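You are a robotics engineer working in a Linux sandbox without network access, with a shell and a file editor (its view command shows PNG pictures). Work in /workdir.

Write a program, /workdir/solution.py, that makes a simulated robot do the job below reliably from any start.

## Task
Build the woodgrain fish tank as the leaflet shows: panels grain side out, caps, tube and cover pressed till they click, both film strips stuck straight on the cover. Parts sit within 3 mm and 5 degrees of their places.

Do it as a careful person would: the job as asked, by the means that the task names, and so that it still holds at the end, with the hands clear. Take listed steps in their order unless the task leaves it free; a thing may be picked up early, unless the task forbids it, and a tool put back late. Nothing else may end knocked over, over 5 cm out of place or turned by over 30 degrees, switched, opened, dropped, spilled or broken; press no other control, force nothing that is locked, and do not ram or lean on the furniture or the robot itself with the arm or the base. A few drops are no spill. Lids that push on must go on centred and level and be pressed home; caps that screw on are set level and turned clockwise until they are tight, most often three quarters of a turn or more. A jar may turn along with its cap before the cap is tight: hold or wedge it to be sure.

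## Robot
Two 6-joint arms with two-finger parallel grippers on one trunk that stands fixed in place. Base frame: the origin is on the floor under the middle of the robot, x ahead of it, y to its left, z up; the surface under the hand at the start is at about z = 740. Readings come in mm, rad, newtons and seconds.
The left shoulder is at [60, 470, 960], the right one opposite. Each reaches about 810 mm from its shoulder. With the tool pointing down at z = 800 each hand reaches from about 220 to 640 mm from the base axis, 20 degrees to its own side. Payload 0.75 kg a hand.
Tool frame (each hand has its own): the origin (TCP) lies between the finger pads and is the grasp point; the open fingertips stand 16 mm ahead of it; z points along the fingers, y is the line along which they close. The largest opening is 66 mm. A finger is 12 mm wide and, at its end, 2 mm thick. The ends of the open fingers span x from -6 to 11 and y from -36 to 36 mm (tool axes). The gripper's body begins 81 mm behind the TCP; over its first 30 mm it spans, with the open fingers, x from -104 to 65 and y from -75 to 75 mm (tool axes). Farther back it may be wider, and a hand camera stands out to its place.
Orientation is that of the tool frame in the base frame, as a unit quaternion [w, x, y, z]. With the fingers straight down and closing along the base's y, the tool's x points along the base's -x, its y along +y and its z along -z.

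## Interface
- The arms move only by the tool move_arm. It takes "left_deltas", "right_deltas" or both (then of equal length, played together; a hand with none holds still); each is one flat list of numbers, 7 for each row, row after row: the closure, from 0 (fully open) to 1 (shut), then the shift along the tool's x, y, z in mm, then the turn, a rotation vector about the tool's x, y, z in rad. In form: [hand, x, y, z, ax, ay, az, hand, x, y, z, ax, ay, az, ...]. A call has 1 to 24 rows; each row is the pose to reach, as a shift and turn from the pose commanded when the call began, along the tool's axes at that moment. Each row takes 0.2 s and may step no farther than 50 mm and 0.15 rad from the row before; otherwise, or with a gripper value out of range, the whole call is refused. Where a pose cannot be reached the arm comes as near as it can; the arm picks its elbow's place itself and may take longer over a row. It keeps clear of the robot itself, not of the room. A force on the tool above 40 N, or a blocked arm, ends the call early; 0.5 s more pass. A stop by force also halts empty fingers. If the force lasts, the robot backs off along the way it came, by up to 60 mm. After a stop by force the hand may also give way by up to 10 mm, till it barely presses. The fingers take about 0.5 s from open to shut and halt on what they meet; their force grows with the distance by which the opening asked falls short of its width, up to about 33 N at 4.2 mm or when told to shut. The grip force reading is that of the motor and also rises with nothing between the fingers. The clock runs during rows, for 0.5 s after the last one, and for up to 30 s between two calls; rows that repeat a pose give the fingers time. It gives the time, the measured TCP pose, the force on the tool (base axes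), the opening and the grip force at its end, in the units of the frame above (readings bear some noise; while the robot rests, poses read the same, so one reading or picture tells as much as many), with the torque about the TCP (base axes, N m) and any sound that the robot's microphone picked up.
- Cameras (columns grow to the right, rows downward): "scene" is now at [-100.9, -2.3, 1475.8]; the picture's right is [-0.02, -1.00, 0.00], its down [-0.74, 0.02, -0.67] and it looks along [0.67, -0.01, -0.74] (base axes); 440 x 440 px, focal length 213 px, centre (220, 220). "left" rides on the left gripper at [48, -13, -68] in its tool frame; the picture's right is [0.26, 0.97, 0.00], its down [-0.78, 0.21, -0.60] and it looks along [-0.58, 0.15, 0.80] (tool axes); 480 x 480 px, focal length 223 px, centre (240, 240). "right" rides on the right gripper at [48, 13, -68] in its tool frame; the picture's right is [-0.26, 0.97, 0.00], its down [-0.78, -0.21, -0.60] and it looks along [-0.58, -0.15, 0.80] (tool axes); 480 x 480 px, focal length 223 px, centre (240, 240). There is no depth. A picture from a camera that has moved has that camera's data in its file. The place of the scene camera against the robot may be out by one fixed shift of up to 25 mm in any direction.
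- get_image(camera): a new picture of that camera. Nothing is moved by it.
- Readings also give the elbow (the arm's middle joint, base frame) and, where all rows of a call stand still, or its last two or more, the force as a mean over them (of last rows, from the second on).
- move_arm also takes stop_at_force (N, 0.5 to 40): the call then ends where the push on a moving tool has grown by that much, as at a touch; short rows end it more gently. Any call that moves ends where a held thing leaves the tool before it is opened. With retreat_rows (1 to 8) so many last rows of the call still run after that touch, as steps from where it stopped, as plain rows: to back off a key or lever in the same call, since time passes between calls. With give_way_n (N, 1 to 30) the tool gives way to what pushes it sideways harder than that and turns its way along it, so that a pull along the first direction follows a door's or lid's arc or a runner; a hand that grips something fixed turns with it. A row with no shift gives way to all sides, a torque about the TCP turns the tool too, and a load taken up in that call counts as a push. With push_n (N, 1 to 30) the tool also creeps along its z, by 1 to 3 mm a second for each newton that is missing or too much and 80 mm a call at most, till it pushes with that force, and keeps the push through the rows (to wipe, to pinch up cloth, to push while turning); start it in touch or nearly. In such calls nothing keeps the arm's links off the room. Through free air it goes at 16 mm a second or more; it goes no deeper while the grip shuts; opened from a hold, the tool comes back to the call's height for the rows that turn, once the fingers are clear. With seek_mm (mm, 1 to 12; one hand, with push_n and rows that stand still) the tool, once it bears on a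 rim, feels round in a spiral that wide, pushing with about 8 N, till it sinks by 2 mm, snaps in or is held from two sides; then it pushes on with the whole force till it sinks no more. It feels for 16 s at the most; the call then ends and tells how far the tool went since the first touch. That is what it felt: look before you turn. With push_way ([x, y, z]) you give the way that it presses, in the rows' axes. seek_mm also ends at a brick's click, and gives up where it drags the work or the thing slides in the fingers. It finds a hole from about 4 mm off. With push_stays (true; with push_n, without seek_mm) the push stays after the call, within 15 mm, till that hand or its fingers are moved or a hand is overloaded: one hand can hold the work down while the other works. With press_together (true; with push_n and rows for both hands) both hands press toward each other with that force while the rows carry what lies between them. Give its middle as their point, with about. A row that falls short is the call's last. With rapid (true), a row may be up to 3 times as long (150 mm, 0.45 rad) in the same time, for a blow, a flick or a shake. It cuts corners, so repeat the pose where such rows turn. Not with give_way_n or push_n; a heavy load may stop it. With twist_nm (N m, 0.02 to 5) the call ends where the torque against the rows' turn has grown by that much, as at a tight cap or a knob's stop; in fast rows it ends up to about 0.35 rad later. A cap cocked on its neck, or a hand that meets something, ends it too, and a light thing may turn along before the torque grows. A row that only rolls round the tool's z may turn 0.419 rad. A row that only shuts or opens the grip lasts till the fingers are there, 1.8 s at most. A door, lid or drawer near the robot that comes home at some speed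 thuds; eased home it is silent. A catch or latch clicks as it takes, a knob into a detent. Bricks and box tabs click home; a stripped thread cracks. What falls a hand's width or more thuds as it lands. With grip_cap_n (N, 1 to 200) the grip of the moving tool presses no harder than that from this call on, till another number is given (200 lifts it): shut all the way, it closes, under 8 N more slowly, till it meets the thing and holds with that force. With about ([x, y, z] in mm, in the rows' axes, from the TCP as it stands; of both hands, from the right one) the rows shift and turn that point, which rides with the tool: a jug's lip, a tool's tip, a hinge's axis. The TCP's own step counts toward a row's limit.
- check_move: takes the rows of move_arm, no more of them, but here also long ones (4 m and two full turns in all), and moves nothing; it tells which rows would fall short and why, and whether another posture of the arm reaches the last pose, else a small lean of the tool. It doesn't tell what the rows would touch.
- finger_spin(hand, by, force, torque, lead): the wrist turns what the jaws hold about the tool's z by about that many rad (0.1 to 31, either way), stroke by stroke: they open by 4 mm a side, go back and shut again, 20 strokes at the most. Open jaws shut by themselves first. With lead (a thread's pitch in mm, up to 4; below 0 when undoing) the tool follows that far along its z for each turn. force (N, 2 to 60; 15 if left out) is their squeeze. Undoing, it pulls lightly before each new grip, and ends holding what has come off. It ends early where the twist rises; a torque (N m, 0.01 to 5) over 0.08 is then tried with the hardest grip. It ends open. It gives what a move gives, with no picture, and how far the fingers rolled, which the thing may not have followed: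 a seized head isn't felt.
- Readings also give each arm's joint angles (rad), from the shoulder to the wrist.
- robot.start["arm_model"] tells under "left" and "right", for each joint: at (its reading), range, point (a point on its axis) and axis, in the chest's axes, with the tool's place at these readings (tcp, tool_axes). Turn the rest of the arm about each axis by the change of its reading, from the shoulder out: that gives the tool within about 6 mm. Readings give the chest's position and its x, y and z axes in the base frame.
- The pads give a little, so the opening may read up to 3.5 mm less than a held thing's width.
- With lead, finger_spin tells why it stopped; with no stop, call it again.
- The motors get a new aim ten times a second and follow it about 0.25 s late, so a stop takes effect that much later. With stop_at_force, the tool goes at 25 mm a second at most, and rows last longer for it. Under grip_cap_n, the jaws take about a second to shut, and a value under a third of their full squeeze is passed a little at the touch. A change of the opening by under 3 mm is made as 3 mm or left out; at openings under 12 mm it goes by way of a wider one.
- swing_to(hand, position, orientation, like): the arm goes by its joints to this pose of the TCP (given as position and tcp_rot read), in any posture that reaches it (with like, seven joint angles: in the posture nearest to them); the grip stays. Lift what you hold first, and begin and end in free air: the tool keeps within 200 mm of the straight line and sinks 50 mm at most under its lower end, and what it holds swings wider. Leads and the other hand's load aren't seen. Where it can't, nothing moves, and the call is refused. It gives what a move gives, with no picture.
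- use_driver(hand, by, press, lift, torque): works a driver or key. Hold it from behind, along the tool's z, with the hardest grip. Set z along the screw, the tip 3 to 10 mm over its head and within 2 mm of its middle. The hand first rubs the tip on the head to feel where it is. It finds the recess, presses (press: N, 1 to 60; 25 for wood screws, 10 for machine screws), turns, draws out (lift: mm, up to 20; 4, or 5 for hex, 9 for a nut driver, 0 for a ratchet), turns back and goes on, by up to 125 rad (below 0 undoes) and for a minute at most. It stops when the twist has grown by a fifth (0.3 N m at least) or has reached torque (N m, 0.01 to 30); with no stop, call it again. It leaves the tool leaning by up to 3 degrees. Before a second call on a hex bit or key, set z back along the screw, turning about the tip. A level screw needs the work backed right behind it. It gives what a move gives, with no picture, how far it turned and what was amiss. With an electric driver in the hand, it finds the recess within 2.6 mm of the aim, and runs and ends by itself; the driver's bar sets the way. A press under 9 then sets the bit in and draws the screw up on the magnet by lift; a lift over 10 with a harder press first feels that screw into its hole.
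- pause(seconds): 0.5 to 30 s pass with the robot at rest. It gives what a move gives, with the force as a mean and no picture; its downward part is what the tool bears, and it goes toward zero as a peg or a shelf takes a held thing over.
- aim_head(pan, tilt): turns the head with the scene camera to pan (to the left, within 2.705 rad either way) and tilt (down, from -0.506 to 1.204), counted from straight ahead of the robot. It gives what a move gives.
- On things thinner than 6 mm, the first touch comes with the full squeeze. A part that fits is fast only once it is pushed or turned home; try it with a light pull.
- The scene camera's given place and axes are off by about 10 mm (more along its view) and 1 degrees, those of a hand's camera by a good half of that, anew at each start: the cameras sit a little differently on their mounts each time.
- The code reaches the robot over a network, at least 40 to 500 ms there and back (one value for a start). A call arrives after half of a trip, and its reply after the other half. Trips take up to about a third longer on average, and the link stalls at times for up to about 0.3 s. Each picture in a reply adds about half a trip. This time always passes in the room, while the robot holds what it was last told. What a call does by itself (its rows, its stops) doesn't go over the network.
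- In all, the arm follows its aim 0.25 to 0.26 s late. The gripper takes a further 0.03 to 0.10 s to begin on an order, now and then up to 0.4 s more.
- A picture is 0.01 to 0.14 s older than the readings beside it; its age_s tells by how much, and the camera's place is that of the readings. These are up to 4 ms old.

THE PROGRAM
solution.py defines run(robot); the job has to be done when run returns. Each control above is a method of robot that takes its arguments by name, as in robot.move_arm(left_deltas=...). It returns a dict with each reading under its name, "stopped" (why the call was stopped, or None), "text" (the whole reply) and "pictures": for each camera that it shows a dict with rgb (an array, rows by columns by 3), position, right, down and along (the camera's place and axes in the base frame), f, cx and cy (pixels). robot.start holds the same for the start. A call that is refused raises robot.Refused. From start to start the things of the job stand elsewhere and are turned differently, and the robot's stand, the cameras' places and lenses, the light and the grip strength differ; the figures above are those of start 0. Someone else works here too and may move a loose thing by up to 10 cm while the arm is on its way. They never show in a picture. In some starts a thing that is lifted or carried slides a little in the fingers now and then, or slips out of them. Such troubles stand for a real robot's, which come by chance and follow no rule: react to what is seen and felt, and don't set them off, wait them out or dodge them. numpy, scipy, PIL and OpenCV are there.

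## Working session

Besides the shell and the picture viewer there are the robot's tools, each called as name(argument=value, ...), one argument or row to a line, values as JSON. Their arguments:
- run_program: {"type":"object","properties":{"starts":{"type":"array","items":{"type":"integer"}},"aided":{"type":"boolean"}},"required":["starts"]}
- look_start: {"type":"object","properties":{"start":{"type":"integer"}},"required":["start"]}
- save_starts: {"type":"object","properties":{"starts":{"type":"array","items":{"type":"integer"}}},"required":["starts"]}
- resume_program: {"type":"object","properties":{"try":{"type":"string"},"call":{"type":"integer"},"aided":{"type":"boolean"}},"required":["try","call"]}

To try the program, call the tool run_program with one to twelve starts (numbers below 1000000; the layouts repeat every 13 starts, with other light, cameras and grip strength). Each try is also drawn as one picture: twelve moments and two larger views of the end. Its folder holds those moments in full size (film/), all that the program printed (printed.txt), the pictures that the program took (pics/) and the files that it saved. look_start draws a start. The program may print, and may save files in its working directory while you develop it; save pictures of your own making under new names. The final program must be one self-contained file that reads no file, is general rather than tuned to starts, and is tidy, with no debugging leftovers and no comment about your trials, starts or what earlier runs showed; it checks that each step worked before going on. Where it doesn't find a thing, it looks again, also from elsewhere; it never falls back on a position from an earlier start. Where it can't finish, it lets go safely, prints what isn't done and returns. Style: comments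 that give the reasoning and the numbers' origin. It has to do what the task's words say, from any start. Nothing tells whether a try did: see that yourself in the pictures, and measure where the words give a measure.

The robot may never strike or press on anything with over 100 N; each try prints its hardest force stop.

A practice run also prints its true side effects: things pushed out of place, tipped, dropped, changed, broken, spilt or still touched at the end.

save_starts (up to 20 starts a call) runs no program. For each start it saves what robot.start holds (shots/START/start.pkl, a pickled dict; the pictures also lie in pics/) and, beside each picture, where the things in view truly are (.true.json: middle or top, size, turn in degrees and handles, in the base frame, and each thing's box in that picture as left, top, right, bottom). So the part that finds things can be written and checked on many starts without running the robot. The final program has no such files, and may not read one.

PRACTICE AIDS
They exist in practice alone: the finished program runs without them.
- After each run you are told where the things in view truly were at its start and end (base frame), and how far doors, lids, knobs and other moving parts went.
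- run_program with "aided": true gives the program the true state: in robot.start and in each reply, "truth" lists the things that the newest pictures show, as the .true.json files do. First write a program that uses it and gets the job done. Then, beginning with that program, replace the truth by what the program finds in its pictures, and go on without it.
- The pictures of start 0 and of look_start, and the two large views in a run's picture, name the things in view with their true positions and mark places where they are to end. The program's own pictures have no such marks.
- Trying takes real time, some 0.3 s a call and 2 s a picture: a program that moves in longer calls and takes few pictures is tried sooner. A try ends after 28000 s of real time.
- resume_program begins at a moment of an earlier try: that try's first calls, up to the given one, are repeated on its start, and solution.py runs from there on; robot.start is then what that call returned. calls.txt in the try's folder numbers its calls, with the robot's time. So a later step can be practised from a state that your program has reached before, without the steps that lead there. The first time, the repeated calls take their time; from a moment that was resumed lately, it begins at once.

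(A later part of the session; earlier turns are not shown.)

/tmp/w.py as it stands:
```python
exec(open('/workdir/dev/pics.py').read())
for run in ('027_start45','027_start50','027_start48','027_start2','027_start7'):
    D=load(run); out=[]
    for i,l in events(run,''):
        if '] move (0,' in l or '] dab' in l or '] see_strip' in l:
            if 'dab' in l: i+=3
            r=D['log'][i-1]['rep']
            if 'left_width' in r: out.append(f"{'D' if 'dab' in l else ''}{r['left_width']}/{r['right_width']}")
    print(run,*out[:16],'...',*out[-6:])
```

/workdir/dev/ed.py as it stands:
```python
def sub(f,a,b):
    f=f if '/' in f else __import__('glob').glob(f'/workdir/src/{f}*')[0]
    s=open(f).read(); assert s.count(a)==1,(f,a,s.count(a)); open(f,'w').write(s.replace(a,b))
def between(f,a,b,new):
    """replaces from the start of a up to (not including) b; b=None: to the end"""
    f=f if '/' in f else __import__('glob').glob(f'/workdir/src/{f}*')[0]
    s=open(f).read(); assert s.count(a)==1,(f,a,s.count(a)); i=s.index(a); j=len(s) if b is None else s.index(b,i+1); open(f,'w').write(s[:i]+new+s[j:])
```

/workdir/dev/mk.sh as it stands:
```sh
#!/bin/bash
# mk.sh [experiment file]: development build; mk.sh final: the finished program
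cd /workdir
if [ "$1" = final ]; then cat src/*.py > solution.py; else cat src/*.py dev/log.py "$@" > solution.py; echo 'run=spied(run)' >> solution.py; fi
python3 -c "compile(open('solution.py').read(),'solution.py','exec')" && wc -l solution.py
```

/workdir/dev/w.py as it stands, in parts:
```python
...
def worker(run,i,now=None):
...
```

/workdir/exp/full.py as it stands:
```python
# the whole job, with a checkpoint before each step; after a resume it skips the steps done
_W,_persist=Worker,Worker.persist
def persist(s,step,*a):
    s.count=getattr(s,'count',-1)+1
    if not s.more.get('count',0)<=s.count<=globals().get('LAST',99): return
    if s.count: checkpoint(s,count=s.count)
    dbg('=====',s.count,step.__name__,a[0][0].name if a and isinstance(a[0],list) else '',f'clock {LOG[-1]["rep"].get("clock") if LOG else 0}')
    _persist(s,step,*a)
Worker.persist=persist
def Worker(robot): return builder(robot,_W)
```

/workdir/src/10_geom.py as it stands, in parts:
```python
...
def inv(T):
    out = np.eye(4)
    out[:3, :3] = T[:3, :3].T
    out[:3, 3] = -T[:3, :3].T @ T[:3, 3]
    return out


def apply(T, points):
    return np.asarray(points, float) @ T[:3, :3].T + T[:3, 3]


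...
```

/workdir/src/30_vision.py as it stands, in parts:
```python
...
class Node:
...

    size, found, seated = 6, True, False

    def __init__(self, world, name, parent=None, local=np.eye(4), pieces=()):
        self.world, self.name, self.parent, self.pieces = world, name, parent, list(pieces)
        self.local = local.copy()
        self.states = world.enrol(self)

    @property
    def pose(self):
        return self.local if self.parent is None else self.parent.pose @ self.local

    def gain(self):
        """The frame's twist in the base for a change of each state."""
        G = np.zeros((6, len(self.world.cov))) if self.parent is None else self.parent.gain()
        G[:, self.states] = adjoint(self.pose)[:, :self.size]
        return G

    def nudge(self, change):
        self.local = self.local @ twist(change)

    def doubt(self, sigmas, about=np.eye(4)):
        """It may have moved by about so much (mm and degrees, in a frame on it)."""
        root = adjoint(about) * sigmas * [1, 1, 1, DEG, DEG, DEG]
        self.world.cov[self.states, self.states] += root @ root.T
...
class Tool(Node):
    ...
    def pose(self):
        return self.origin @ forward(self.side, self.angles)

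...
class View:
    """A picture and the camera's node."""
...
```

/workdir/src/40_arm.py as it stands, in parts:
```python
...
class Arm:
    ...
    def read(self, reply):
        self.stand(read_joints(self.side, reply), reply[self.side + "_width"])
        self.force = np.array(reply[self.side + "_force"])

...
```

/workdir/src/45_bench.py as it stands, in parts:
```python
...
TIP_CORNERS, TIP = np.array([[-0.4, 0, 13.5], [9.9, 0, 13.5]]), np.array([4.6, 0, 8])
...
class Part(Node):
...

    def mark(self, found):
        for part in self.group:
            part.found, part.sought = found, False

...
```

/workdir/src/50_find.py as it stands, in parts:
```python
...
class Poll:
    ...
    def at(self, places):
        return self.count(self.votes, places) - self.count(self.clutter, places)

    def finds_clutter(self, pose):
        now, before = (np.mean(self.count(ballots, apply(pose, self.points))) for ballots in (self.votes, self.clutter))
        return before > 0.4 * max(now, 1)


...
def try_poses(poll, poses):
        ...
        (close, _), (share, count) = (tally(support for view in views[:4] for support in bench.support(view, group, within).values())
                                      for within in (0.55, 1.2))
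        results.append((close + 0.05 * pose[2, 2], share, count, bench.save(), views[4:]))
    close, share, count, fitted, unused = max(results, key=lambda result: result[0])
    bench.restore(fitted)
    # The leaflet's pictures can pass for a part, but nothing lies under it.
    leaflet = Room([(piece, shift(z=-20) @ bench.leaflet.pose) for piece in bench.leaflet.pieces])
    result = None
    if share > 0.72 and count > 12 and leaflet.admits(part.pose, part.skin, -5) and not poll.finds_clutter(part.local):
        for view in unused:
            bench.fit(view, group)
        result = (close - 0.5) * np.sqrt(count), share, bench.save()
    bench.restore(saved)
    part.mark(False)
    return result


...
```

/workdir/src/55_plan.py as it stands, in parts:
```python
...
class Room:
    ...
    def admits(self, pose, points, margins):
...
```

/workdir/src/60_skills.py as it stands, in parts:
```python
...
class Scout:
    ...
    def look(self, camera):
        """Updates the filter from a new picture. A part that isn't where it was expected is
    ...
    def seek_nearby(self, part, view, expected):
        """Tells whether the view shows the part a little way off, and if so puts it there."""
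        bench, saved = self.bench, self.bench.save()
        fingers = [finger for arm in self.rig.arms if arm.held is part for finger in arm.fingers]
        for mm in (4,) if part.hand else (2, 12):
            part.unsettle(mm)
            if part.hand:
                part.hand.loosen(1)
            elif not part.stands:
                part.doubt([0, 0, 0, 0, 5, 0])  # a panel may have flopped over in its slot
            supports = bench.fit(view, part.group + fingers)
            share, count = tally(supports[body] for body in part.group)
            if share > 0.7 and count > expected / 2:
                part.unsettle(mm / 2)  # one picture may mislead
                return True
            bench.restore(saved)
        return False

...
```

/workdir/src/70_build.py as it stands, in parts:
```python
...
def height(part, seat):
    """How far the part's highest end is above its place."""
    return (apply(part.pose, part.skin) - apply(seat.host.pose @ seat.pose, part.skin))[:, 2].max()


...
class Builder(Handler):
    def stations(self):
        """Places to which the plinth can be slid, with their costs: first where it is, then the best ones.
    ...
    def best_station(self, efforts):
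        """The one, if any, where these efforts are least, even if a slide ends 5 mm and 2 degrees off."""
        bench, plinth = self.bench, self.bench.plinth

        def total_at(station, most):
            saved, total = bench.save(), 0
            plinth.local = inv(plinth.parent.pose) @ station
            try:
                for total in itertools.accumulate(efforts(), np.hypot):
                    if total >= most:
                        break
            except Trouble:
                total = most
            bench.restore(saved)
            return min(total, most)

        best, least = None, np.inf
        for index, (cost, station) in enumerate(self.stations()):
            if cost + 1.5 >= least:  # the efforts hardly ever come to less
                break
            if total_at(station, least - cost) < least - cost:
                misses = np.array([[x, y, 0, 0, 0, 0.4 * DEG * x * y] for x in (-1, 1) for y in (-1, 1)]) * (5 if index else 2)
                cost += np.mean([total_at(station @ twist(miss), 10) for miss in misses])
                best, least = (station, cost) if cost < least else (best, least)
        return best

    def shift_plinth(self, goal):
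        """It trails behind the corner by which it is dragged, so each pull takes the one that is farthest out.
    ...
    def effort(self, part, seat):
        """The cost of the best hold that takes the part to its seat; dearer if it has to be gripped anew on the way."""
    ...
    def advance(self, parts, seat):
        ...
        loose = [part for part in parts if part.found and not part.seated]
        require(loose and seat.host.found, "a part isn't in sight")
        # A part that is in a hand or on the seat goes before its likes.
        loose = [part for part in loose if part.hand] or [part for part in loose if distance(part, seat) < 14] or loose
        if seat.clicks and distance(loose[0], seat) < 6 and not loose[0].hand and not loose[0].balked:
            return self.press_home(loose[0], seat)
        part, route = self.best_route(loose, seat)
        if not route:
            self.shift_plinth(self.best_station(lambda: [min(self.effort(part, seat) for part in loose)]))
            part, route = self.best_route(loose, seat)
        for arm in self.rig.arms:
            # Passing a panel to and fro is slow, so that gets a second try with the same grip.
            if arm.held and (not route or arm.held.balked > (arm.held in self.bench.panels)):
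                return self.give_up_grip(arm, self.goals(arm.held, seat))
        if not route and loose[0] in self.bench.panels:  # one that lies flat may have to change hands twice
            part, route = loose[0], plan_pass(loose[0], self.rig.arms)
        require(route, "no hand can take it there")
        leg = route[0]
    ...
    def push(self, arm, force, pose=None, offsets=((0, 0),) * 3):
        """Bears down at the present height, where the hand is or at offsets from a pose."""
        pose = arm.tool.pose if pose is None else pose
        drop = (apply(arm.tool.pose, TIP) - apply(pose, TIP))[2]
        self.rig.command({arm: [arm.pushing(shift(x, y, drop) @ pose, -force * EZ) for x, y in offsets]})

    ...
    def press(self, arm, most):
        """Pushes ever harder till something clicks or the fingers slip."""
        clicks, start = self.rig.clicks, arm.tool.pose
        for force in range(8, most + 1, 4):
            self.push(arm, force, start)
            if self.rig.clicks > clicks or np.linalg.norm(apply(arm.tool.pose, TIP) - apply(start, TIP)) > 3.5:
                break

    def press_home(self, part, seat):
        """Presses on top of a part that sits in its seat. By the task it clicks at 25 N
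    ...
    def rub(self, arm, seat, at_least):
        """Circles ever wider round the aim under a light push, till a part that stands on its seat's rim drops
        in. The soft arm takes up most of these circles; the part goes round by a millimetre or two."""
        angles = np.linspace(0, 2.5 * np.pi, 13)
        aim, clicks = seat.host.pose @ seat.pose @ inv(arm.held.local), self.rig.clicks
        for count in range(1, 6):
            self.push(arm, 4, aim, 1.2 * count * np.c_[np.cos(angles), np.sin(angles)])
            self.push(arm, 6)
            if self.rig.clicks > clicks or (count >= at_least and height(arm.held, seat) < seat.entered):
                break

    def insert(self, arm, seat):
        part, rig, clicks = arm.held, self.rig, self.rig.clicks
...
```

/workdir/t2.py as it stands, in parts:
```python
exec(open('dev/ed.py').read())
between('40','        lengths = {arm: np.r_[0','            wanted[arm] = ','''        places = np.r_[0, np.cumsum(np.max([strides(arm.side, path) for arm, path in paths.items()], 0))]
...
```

```bash
cd /workdir; cat src/75_film.py
```

```text
# ----------------------------------------------------------------------------
# The film strips. They are limp, so each hand pinches one overhanging end by
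# its faces and the two carry a strip between them.
# ----------------------------------------------------------------------------

BEND = 34.0  # degrees: the flattest that a hand can point with its palm clear of the board
BITE = 9.0  # how much of an end the pads take

# The strips' places on the cover: the middles of its flat top and of its slope.
FILM_PLACES = {"top": shift(11, 0, 30.5), "slope": shift(-17, 0, 19) @ turn(1, -np.pi / 4) @ shift(z=0.5)}

# Stages of a hand: its opening, and how far its lower finger is outward and upward of where it holds the end.
ABOVE, BESIDE, UNDER = (22, 22, 30), (22, 22, -17), (22, -0.5, -20)
# Fingers shut on the flat strip would drive it lengthwise, so the lower one first raises the end to their
# slant. So would a hand that moved while the other was still open; the last 6 mm are shut with the TCP at rest.
SHUTTING, SHUT = ((22, 0, -2), (14, 0, -1), (6, 1.7, -1.5)), (0, 0, 1)
# The hands come together as they rise, so that the strip peels off from both ends instead of being stretched.
PEELING = ((0, -4, 12), (0, -9, 24), (0, -12, 40), (0, -6, 55))
# Carried, it sags by 12 mm. Much higher over the cover, the left wrist would come to its limit.
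CARRYING, AWAY = (0, -2, 28), (6, 25, 17)


def end_pose(side, slant, way_round, opening, out, up):
    """The tool's pose against the strip. It may come at a slant, and with its camera on either side."""
    end = turn(2, np.pi * (side == "right")) @ shift(0, FOLD + out, up) @ turn(0, BEND * DEG)
    return (end @ shift(0, TAB - BITE / 2, opening / 2) @ turn(2, slant * DEG) @ turn(0, np.pi / 2)
            @ turn(2, way_round * DEG) @ shift(*BITE / 2 * EZ - TIP_CORNERS.mean(0)))


class Ends:
    """Both hands at the ends of one strip."""

    def __init__(self, rig, strip, place):
        self.rig, cover, room = rig, strip.world.cover, Room(standing(strip.world, strip))
        over = cover.pose @ FILM_PLACES["top"]
        self.route = [strip.pose, shift(z=over[2, 3] - strip.pose[2, 3]) @ strip.pose, over]
        stages = [(strip.pose, stage) for stage in (ABOVE, BESIDE, UNDER, SHUTTING[0])]
        stages += [(frame, CARRYING) for frame in self.route]
        stages += [(cover.pose @ place, stage) for stage in (CARRYING, (AWAY[0], 0, 0), AWAY)]

        def cost(arm, way):
            angles = [arm.solve(frame @ end_pose(arm.side, *way, *stage)) for frame, stage in stages]
            strain = arm.strain(np.array(angles)).max()
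            # Between the plinth, the board and the rack, the hands may have to do with less room than elsewhere.
            for room.care in (1, 0.6, 0.25) if np.isfinite(strain) else ():
                if all(room.admits_arm(arm, q, stage[0]) for q, (_, stage) in zip(angles, stages)):
                    return strain / 2 + abs(way[0]) / 20 + way[1] / 360 + 5 * (1 - room.care) ** 2
            return np.inf

        self.offset = np.eye(4)  # how far from the planned spots the fingers shut
        self.strip, self.holding, self.laid, self.trim = strip, set(), False, np.zeros(6)
        best = {arm: min((cost(arm, way), way) for way in itertools.product(range(-30, 31, 10), (0, 180))) for arm in rig.arms}
        self.effort, self.ways = max(best.values())[0], {arm: way for arm, (_, way) in best.items()}
        require(np.isfinite(self.effort), "no room for a hand at the film strip's end")

    def pose(self, arm, stage):
        return end_pose(arm.side, *self.ways[arm], *stage)

    def move(self, frames, stages, speed, free=True):
        """Takes the hands, in step, through these stages at these poses of the strip."""
        paths = {}
        for arm in self.rig.arms:
            arm.opening = stages[-1][0]
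            paths[arm] = arm.line(*(frame @ self.pose(arm, stage) for frame in frames for stage in stages), steps=8)
            require(np.isfinite(arm.strain(np.array(paths[arm]))).all(), "out of reach")
        require(self.rig.follow(paths, speed, free), "stopped on the way")

    def settle(self, frame, stage):
        """Moves to a stage in free air, and again while the readings show a hand to be over 2 mm off."""
        for _ in range(3):
            self.move([frame], [stage], 40)
            if all(np.linalg.norm(apply(arm.tool.pose, TIP) - apply(frame @ self.pose(arm, stage), TIP)) < 2 for arm in self.rig.arms):
                break

    def halves(self):
        """Where the strip would be by each hand, if that holds it as planned."""
        return [arm.tool.pose @ inv(self.pose(arm, (0, 0, 0))) for arm in self.rig.arms]

    def between(self):
        """The pose of the strip when it is taut between the hands."""
        halves = self.halves()
        left, right = apply(halves[0], FOLD * EY), apply(halves[1], -FOLD * EY)
        along = unit(left - right)
        across = unit(np.cross(along, sum(halves)[:3, 2]))
        pose = shift(*(left + right) / 2)
        pose[:3, :3] = np.column_stack([across, along, np.cross(across, along)])
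        return pose

    def lower(self, frame, heights):
        """Brings the strip down taut, as slack would stick as a hump. Each hand aims 1.8 mm farther out
        than it is, for a pull of about 2 N. That also bends the arms aside, which each step trims out."""
        for height in heights:
            left, right = self.halves()
            out = (left - right)[:3, 3] @ frame[:3, 1] / 2 + 1.8
            require(out < 4.5, "the film strip has slipped out")  # held at both ends, it stops the hands sooner
            self.move([frame @ twist(self.trim)], [(0, out, height)], 20, free=False)
            if height > 0:
                self.trim -= 0.6 * untwist(inv(frame @ shift(z=height)) @ self.between())


def touches(strip, arm, room):
    """Poses in which the shut fingertips touch the arm's half of the strip, every 22 mm."""
    spots = apply(strip.pose, np.outer(np.arange(0.5, 4) * TAB * SIDE[arm.side], EY) + 0.5 * EZ)

    def poses_with(attitude):
        corners = apply(attitude, np.vstack([TIP_CORNERS + side * EY for side in (-2, 2)]))
        depths = -corners @ strip.pose[:3, 2]
        return np.array([shift(*spot - corners[depths > depths.max() - 1].mean(0)) @ attitude for spot in spots])

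    def strain(poses):
        return arm.strain(arm.solve(shift(z=25) @ poses)).max()

    # Straight down, the hands don't reach so high; they lean toward their shoulders.
    axis = unit(np.cross(EZ, shoulder(arm.side) - spots[0]))
    attitudes = [twist([0, 0, 0, *lean * DEG * axis]) @ pose for lean in (25, 40) for pose in turned(turn(1, np.pi), 0, 360, 45)]
    for poses in sorted(map(poses_with, attitudes), key=strain):
        if all(room.admits_arm(arm, q, 0) for z in (25, 3) for q in arm.solve(shift(z=z) @ poses)):
            return poses
    raise Trouble("no way to press the film strip down")


class Finisher(Builder):
    ends = None  # the hands' hold on the strip in work

    def efforts_ahead(self):
        yield from super().efforts_ahead()
        yield from (Ends(self.rig, strip, place).effort for strip, place in zip(self.bench.strips, FILM_PLACES.values()))

    def peel(self, strip, ends):
        arms = self.rig.arms
        self.rig.grip({arm: ABOVE[0] for arm in arms})
        for arm in arms:
            self.travel(arm, arm.solve(strip.pose @ ends.pose(arm, ABOVE)))
        for stage in (BESIDE, UNDER):
            for arm in arms:
                self.look(arm.camera)
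            require(strip.found, "the film strip has been moved")
            ends.settle(strip.pose, stage)
        strip.found, ends.holding = False, set(arms)
        for stage in SHUTTING[:-1]:
            ends.move([strip.pose], [stage], 25)
        ends.settle(strip.pose, SHUTTING[-1])
        self.rig.grip({arm: 0.0 for arm in arms})
        ends.offset = flattened(inv(strip.pose) @ ends.between())
        for stage in PEELING:
            ends.move([strip.pose], [stage], 25, free=False)
        for other in self.bench.strips:
            other.doubt([0 if other.seated else 3] * 2 + [0] * 4)
        # A tug tells whether both hands have it, while it can still be put back.
        ends.move([strip.pose], [(0, -1, 55)], 25, free=False)
        ends.lower(strip.pose, [55] * 4)
        ends.move([strip.pose], PEELING[-1:], 25, free=False)
        ends.trim[:] = 0

    def see_strip(self, strip, pose, bend, sigmas):
        """Fits the strip from about that pose in both hands' cameras. Gives the share of its edges that they show."""
        cover = self.bench.cover
        strip.pieces, strip.found, strip.seated = strip_shape(bend), True, True
        strip.put(cover, inv(cover.pose) @ pose, sigmas)
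        return tally(self.look(arm.camera).supports[strip] for arm in self.rig.arms)[0]

    def lay(self, strip, ends, place):
        """Till it is pressed, a strip comes off again; so one that lies askew is laid anew."""
        bench, rig, aim = self.bench, self.rig, place @ ends.offset
        cover, steepness = bench.cover, place[2, 0]
        ends.move(ends.route[1:], [CARRYING], 90)
        for last in (False, False, False, True):
            ends.move([cover.pose @ aim], [CARRYING], 50)
            ends.lower(cover.pose @ aim, (14, 10))
            self.see_strip(strip, ends.between(), BEND, [3, 0, 2, 0.5, 3, 1.5])
            # It keeps about a quarter of its sag to the side, and on the slope its lower edge lands first.
            sag = np.clip((inv(place) @ strip.local)[0, 3], -4, 4)
            ends.lower(cover.pose @ aim @ shift(1.1 * steepness - 0.25 * sag), (7, 4.5, 2.5, -1))
            # Only against the black cover does it show well: the table has its colour.
            share = self.see_strip(strip, cover.pose @ place, BEND, [3, 0, 0.3, 0.1, 0.3, 1.5])
            miss = flattened(inv(place) @ strip.local)
            if last or (share > 0.4 and abs(miss[0, 3]) < min(1.9, 3.2 - FOLD * abs(yaw_of(miss)))):
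                break
            ends.move([cover.pose @ aim], PEELING[:2], 20, free=False)
            strip.found = False
            for part in (bench.plinth, bench.tank, bench.hood):
                part.unsettle(2)  # the glue drags them along
            for arm in rig.arms:
                self.look(arm.camera)
            if share > 0.4:
                aim = aim @ twist(-untwist(miss) / 2)  # about half of a miss is chance
        rig.command({arm: [arm.pushing(arm.tool.pose, np.zeros(3))] * 2 for arm in rig.arms})
        strip.pieces, ends.laid = strip_shape(0), True

    def release(self, ends, arm):
        """Opens a little and draws the lower finger out from under the strip's end."""
        self.rig.grip({arm: AWAY[0]})
        away = arm.tool.pose @ inv(ends.pose(arm, (0, 0, 0))) @ ends.pose(arm, AWAY)
        self.rig.follow({arm: arm.line(away)}, 20, free=False)
        ends.holding.remove(arm)

    def take_back(self, ends):
        """Carries the strip back to where it lay. How it lies there, a search has to tell."""
        strip, board, home = ends.strip, self.bench.board, ends.route[0]
        strip.pieces, strip.found, strip.seated = strip_shape(DROOP), False, False
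        strip.put(board, inv(board.pose) @ home, np.zeros(6))
        reached = np.argmin([np.linalg.norm((frame @ shift(z=CARRYING[2]) - ends.between())[:3, 3]) for frame in ends.route])
        with contextlib.suppress(Trouble):
            ends.move(ends.route[reached::-1], [CARRYING], 60, free=False)
            ends.move([home], [*PEELING[1::-1], SHUT], 25, free=False)

    def recover(self):
        """Hands that are left pinching a strip first let go of it, or they would tear it away."""
        ends = self.ends
        if ends and ends.holding:
            if not ends.laid:
                self.take_back(ends)
            for arm in list(ends.holding):
                self.release(ends, arm)
        super().recover()

    def dab(self, strip, arm):
        """Presses the arm's half of the strip down with the shut fingertips, from the middle outward.

        On the slope the push leans only half as far as the face does, so that the tank doesn't tip."""
        way, poses = -unit(strip.pose[:3, 2] + EZ), touches(strip, arm, self.room(arm))
        self.rig.grip({arm: 0.0})
        self.travel(arm, arm.solve(shift(z=25) @ poses[0]))
        for last, pose in zip([poses[0], *poses], poses):
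            self.rig.follow({arm: arm.line(shift(*-7 * way) @ last, shift(*-7 * way) @ pose, pose)}, 35, free=False)
            self.rig.command({arm: [arm.pushing(pose, force * way) for force in (3, 6, 6, 6)]})
        self.withdraw(arm, [-25 * way])

    def lay_film(self, place):
        """Takes the next step toward a strip laid at that place on the cover. Tells whether it is."""
        bench = self.bench
        self.take_stock(bench.plinth, *bench.strips)
        for arm in self.rig.arms:
            self.make_way_for(arm)
        strip = next((strip for strip in bench.strips if strip.found and not strip.seated), None)
        require(strip and bench.cover.found, "a part isn't in sight")
        try:
            self.ends = Ends(self.rig, strip, place)
        except Trouble:
            self.shift_plinth(self.best_station(lambda: [Ends(self.rig, strip, place).effort]))
            return False
        self.peel(strip, self.ends)
        self.lay(strip, self.ends, place)
        return True

    def press_film(self, place):
        """The glue clings to a finger that is drawn out, and would drag the strip along. So one hand
        holds on while the other lets go and presses its half down."""
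        ends, strip, arms = self.ends, self.ends.strip, self.rig.arms
        for arm in arms:
            if arm in ends.holding:
                self.release(ends, arm)
            if not ends.holding:
                self.make_way_for(arm)
            self.dab(strip, arm)
        self.rig.grip({arm: OPEN for arm in arms})
        self.bench.plinth.unsettle(1)
        share = self.see_strip(strip, self.bench.cover.pose @ place, 0, [2, 2, 0.2, 0.1, 0.3, 1])
        require(share > 0.4, "the film strip doesn't lie flat")
        return True
```

```bash
cd /workdir; python3 - <<'E'
exec(open('dev/ed.py').read())
sub('70','''        """Pushes ever harder till something clicks or the fingers slip."""
''','''        """Pushes ever harder till something clicks or the fingers slip. It ends with a light
        push, as a click that came only while the next picture is taken would go unheard."""
''')
sub('70','''apply(start, TIP)) > 3.5:
                break
''','''apply(start, TIP)) > 3.5:
                break
        self.push(arm, 3)
''')
sub('70','''height(arm.held, seat) < seat.entered):
                break
''','''height(arm.held, seat) < seat.entered):
                break
        self.push(arm, 3)
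''')
sub('70','''        for index, (cost, station) in enumerate(self.stations()):
''','''        for index, (cost, station) in enumerate(itertools.islice(self.stations(), 120)):  # each takes about a second
''')
sub('70','''            self.shift_plinth(self.best_station(lambda: [min(self.effort(part, seat) for part in loose)]))
''','''            station = self.best_station(lambda: [min(self.effort(part, seat) for part in loose)])
            for part in loose:  # with no way at all, they may not lie as they were thought to
                part.mark(station is not None or bool(part.hand))
            self.shift_plinth(station)
''')
sub('45','''    def mark(self, found):
''','''    @property
    def doubled(self):
        """Whether it has been fitted onto another panel, cap or strip, so that its middle lies within that one."""
        likes = [other for other in self.world.parts if other.found and other is not self and other.name[-3:] == self.name[-3:]]
        return any((np.abs(apply(inv(other.pose) @ self.pose, self.middle) - other.middle) < np.ptp(other.skin, axis=0) / 2 + 1.5).all()
                   for other in likes)

    def mark(self, found):
''')
sub('60','if share > 0.7 and count > expected / 2:','if share > 0.7 and count > expected / 2 and not part.doubled:')
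sub('50','''    if share > 0.72 and count > 12 and leaflet.admits(part.pose, part.skin, -5) and not poll.finds_clutter(part.local):
''','''    possible = leaflet.admits(part.pose, part.skin, -5) and not part.doubled
    if share > 0.72 and count > 12 and possible and not poll.finds_clutter(part.local):
''')
E
cat dev/first.py; cat /tmp/rf.sh; cat exp/drop.py exp/flat.py
```

```text
# first.py runs..: repeats each run's first search and compares with the logged one
exec(open('/workdir/dev/refind.py').read().split("if __name__")[0])
for run in sys.argv[1:]:
    z=events(run,'find hood')[0][0]; t=time.time()
    R,sights,_=setup(run,1,z,'hood'); b=R.b; out=[]
    for p in b.parts:
        if not p.found:
            find(p,sights)
            if not p.found: out.append(p.name+' LOST')
    new={p:p.local for p in b.parts}
    R.at(min(p for p in R.pics if p>z))
    for p in b.parts[1:]:
        like=[q for q in b.parts if q.name==p.name]
        q=min(like,key=lambda q:np.linalg.norm(apply(q.local,q.middle)-apply(new[p],p.middle)))
        d=np.linalg.norm(apply(q.local,q.middle)-apply(new[p],p.middle)); a=np.degrees(np.arccos(np.clip(q.local[:3,2]@new[p][:3,2],-1,1)))
        if (d>2 or a>4) and p.name not in('long panel','short panel','tube','film strip'): out.append(f'{p.name} {d:.0f}mm {a:.0f}deg')
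    print(run,out,f'{time.time()-t:.0f}s',flush=True)
cd /workdir
( python dev/refind.py 038_start119 144 155 short; python dev/refind.py 038_start121 112 122 short; python dev/refind.py 038_start122 450 461 tube ) > /tmp/o1 2>&1 &
( python dev/refind.py 038_start123 166 177 short;  python dev/refind.py 038_start124 59 69 long; python dev/refind.py 038_start125 342 353 tank ) > /tmp/o2 2>&1; wait; cat /tmp/o1 /tmp/o2
# lets go of some parts in mid-air, to practise finding and taking them again
_clasp=Builder.clasp; DROPS={}
def clasp(s,arm,part,grasp):
    r=_clasp(s,arm,part,grasp)
    if not DROPS:
        g=DROPS['g']=np.random.default_rng(int(abs(s.first['left_position'][2]*977+s.first['right_position'][1]*131)))
        DROPS['todo']=[s.bench.panels[g.integers(4)],*g.choice([s.bench.tank,s.bench.hood,s.bench.tube,s.bench.cover,s.bench.cover],2,replace=False)]
    if r and part in DROPS['todo']:
        DROPS['todo']=[p for p in DROPS['todo'] if p is not part]; part.fuse=int(DROPS['g'].choice([DROPS['g'].integers(2,5),DROPS['g'].integers(8,24)]))
    return r
Builder.clasp=clasp
_cm2=Rig.command
def cm2(s,tracks,**k):
    arm=next((a for a in tracks if a.held and hasattr(a.held,'fuse')),None)
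    if arm and len(tracks)==1 and len(tracks[arm])>3 and np.abs(tracks[arm][-1]-arm.aim).max()>0.03:
        part,track=arm.held,tracks[arm]
        if part.fuse>=len(track)-3: part.fuse-=len(track)-3
        else:
            j=part.fuse; del part.fuse; track=track[:j+3]; wide=1-min(arm.grasp.width+7,66)/66
            if j>19: _cm2(s,{arm:track[:10]}); track=track[10:]; j-=10
            def rows(c,f=arm.rows):
                r=np.reshape(f(c),(-1,7)); r[-3:,0]=wide; return r.ravel().tolist()
            arm.rows=rows; _cm2(s,{arm:track},**k); del arm.rows
            _cm2(s,{arm:[arm.tool.joints]*4}); arm.adrift=True
            dbg('DROP',part.name,apply(part.pose,part.middle)); return False
    return _cm2(s,tracks,**k)
Rig.command=cm2
# lets one panel fall flat on the board; only the panels are built
LAST=99
_ins3=Builder.insert; FLAT={}
def ins3(s,arm,seat):
    b=s.bench; part=arm.held
    if not FLAT:
        FLAT['g']=g=np.random.default_rng(int(abs(s.first['left_position'][2]*977+s.first['right_position'][1]*131))); FLAT['n']=int(g.integers(4))
    if sum(p.seated for p in b.panels)==FLAT['n']:
        FLAT['n']=-1; g=FLAT['g']; room=Room(standing(b)); s.make_way_for(arm)
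        for _ in range(4000):
            P=b.board.pose@shift(g.uniform(-130,130),g.uniform(-380,380),25)@turn(2,g.uniform(0,6.3))@turn(1,0.45)
            q=arm.solve(P@inv(part.local))
            if np.isfinite(arm.strain(q)) and room.admits(P,part.skin,20) and room.admits(shift(z=-12)@P@turn(1,1.1),part.skin,8) and s.room(arm).admits_arm(arm,q,30,8): break
        s.travel(arm,q); s.rig.grip({arm:30}); s.rig.grip({arm:0}); dbg('DROP',part.name,apply(inv(b.board.pose)@P,part.middle)); raise Trouble('dropped on purpose')
    _ins3(s,arm,seat)
Builder.insert=ins3
```

```bash
cd /workdir; cat > /tmp/t166.py <<'E'
exec(open('/workdir/dev/w.py').read())
h=worker('043_start166',82); R=h.R
print([p for p in R.pics if 70<p<90])
R.at(83,'before')
e=R.D['log'][82]; name=list(e['rep']['pictures'])[0]
cam=next(a.camera for a in R.rig.arms if a.side==name)
h.picture=lambda c: View(e['rep']['pictures'][name],c)
print([ (p.name,p.found,p.pose[:3,3].round()) for p in R.b.panels])
h.look(cam)
print([ (p.name,p.found,p.pose[:3,3].round(),p.doubled) for p in R.b.panels])
E
dev/mk.sh exp/full.py; python /tmp/t166.py; bash /tmp/rf.sh
```

```text
2739 solution.py
[71, 73, 76, 78, 81, 83, 85, 87]
[('short panel', True, array([320., 331., 758.])), ('short panel', True, array([357., 331., 758.])), ('long panel', False, array([395., 329., 818.])), ('long panel', True, array([434., 330., 758.]))]
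[('short panel', True, array([320., 331., 758.]), False), ('short panel', np.True_, array([357., 331., 758.]), False), ('long panel', False, array([395., 329., 818.]), False), ('long panel', True, array([434., 330., 758.]), False)]
1 None [-29. 209.  43.] votes 1.67 - 0.21 0.20,0.29/92 0s
3 (2.7, 0.91) [-16. 246.   2.] votes 1.63 - 0.07 0.79,0.91/88 0.12,0.25/32 0.10,0.19/36 1s
119 True [-24. 235.  17.] x [ 0. -0.  1.] y [ 0.7  0.7 -0. ] true [([-25, 233, 20], 90)] 2s
1 None [  5. 277.  28.] votes 1.24 - 0.07 0.21,0.40/78 0s
2 (1.5, 0.8) [ 11. 312.   2.] votes 1.71 - 0.03 0.77,0.80/30 0.49,0.67/30 0s
2 (1.3, 0.77) [ 11. 318.   5.] votes 1.62 - 0.01 0.73,0.77/30 0.49,0.67/30 0s
2 (1.1, 0.82) [ 11. 309.   5.] votes 1.68 - 0.01 0.70,0.82/28 0.49,0.79/28 0s
2 None [  8. 303.   5.] votes 1.93 - 0.05 0.63,0.68/34 0.50,0.81/26 0s
12 (2.5, 0.95) [ 13. 299.  14.] votes 3.02 - 0.04 0.79,0.95/63 0.72,0.83/70 0.53,0.64/81 2s
121 True [ 13. 303.  13.] x [0.5 0.  0.9] y [-0.  1. -0.] true [([13, 302, 11], 119)] 10s
1 None [ 59. -96. 145.] votes -1.21 - 0.16 0.05,0.12/130 0s
1 (5.0, 0.92) [  50. -258.    8.] votes 2.00 - 0.00 0.84,0.92/162 0s
122 True [  49. -257.    9.] x [1.  0.1 0.1] y [-0.1  1.   0. ] true [([48, -256, 8], 61)] 1s
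1 None [-43. 221.  44.] votes 1.85 - 0.29 0.39,0.46/97 0s
7 (0.7, 0.82) [-49. 243.   2.] votes 1.40 - 0.06 0.61,0.82/49 0.36,0.62/85 0.33,0.56/18 1s
7 (0.8, 0.81) [-52. 240.   2.] votes 1.35 - 0.07 0.62,0.81/48 0.38,0.59/17 0.31,0.64/88 1s
4 None [-46. 243.   2.] votes 1.37 - 0.07 0.52,0.64/77 0.33,0.65/85 0.24,0.70/23 1s
7 (0.8, 0.83) [-49. 234.   2.] votes 1.29 - 0.05 0.62,0.83/41 0.32,0.48/27 0.24,0.54/26 1s
12 (4.0, 0.96) [-48. 241.  24.] votes 3.62 - 0.23 0.88,0.96/111 0.62,0.87/117 0.61,0.88/115 3s
123 True [-49. 236.  20.] x [ 0. -0. -1.] y [-0.6 -0.8  0. ] true [([-48, 236, 20], 90)] 14s
1 None [ 33. 209.  29.] votes -0.84 - 0.02 0.02,0.04/162 0s
2 (1.6, 0.8) [-23. 179.   2.] votes 2.20 - 0.04 0.66,0.80/98 0.56,0.80/126 1s
2 (1.4, 0.73) [-23. 172.   2.] votes 2.15 - 0.04 0.60,0.73/150 0.52,0.57/119 1s
2 (1.6, 0.78) [-29. 189.   2.] votes 2.25 - 0.02 0.66,0.78/102 0.56,0.82/127 1s
2 None [ -6. 117.   5.] votes 1.51 - 0.02 0.54,0.60/106 0.42,0.44/146 1s
12 None [-19. 207.  23.] votes 1.88 - 0.12 0.47,0.49/82 0.13,0.14/77 0.13,0.30/47 3s
12 (3.8, 0.86) [-29. 186.  23.] votes 3.83 - 0.05 0.77,0.86/167 0.77,0.87/190 0.69,0.90/198 3s
12 (4.5, 0.86) [-36. 184.  27.] votes 3.74 - 0.08 0.81,0.86/184 0.76,0.85/195 0.70,0.89/200 3s
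124 True [-34. 187.  23.] x [0.4 0.1 0.9] y [-0.3  0.9  0.1] true [([-35, 186, 20], 101)] 24s
1 None [ 46.  47. 103.] votes -0.85 - 0.14 0.02,0.05/342 0s
4 None [ 37. 183.  60.] votes -0.28 - 0.15 0.29,0.40/505 0.13,0.19/564 0.09,0.11/569 1s
5 None [ 77. -40.  60.] votes -0.58 - 0.14 0.08,0.11/351 0.07,0.10/279 0.06,0.14/209 2s
4 None [237. -23.  56.] votes -0.28 - 0.12 0.00,0.00/0 0.00,0.00/0 0.00,0.00/0 0s
4 None [233. -23.  57.] votes -0.22 - 0.13 0.00,0.00/0 0.00,0.00/0 0.00,0.00/0 0s
12 None [ 32. 107. 121.] votes 0.68 - 0.20 0.30,0.39/134 0.22,0.29/146 0.22,0.23/176 4s
12 (9.8, 0.95) [ 35. 176.  94.] votes 1.38 - 0.25 0.94,0.95/411 0.93,0.94/410 0.93,0.94/418 4s
125 True [ 35. 166.  94.] x [-0.9 -0.5  0. ] y [ 0.5 -0.8  0.4] true [([35, 166, 95], 23)] 20s
```

```bash
cd /workdir; tar czf bak/19.tgz src dev exp; dev/mk.sh exp/full.py; df -h /workdir | tail -1
```

```text
2739 solution.py
/dev/vda        252G   16G   66G  20% /
```

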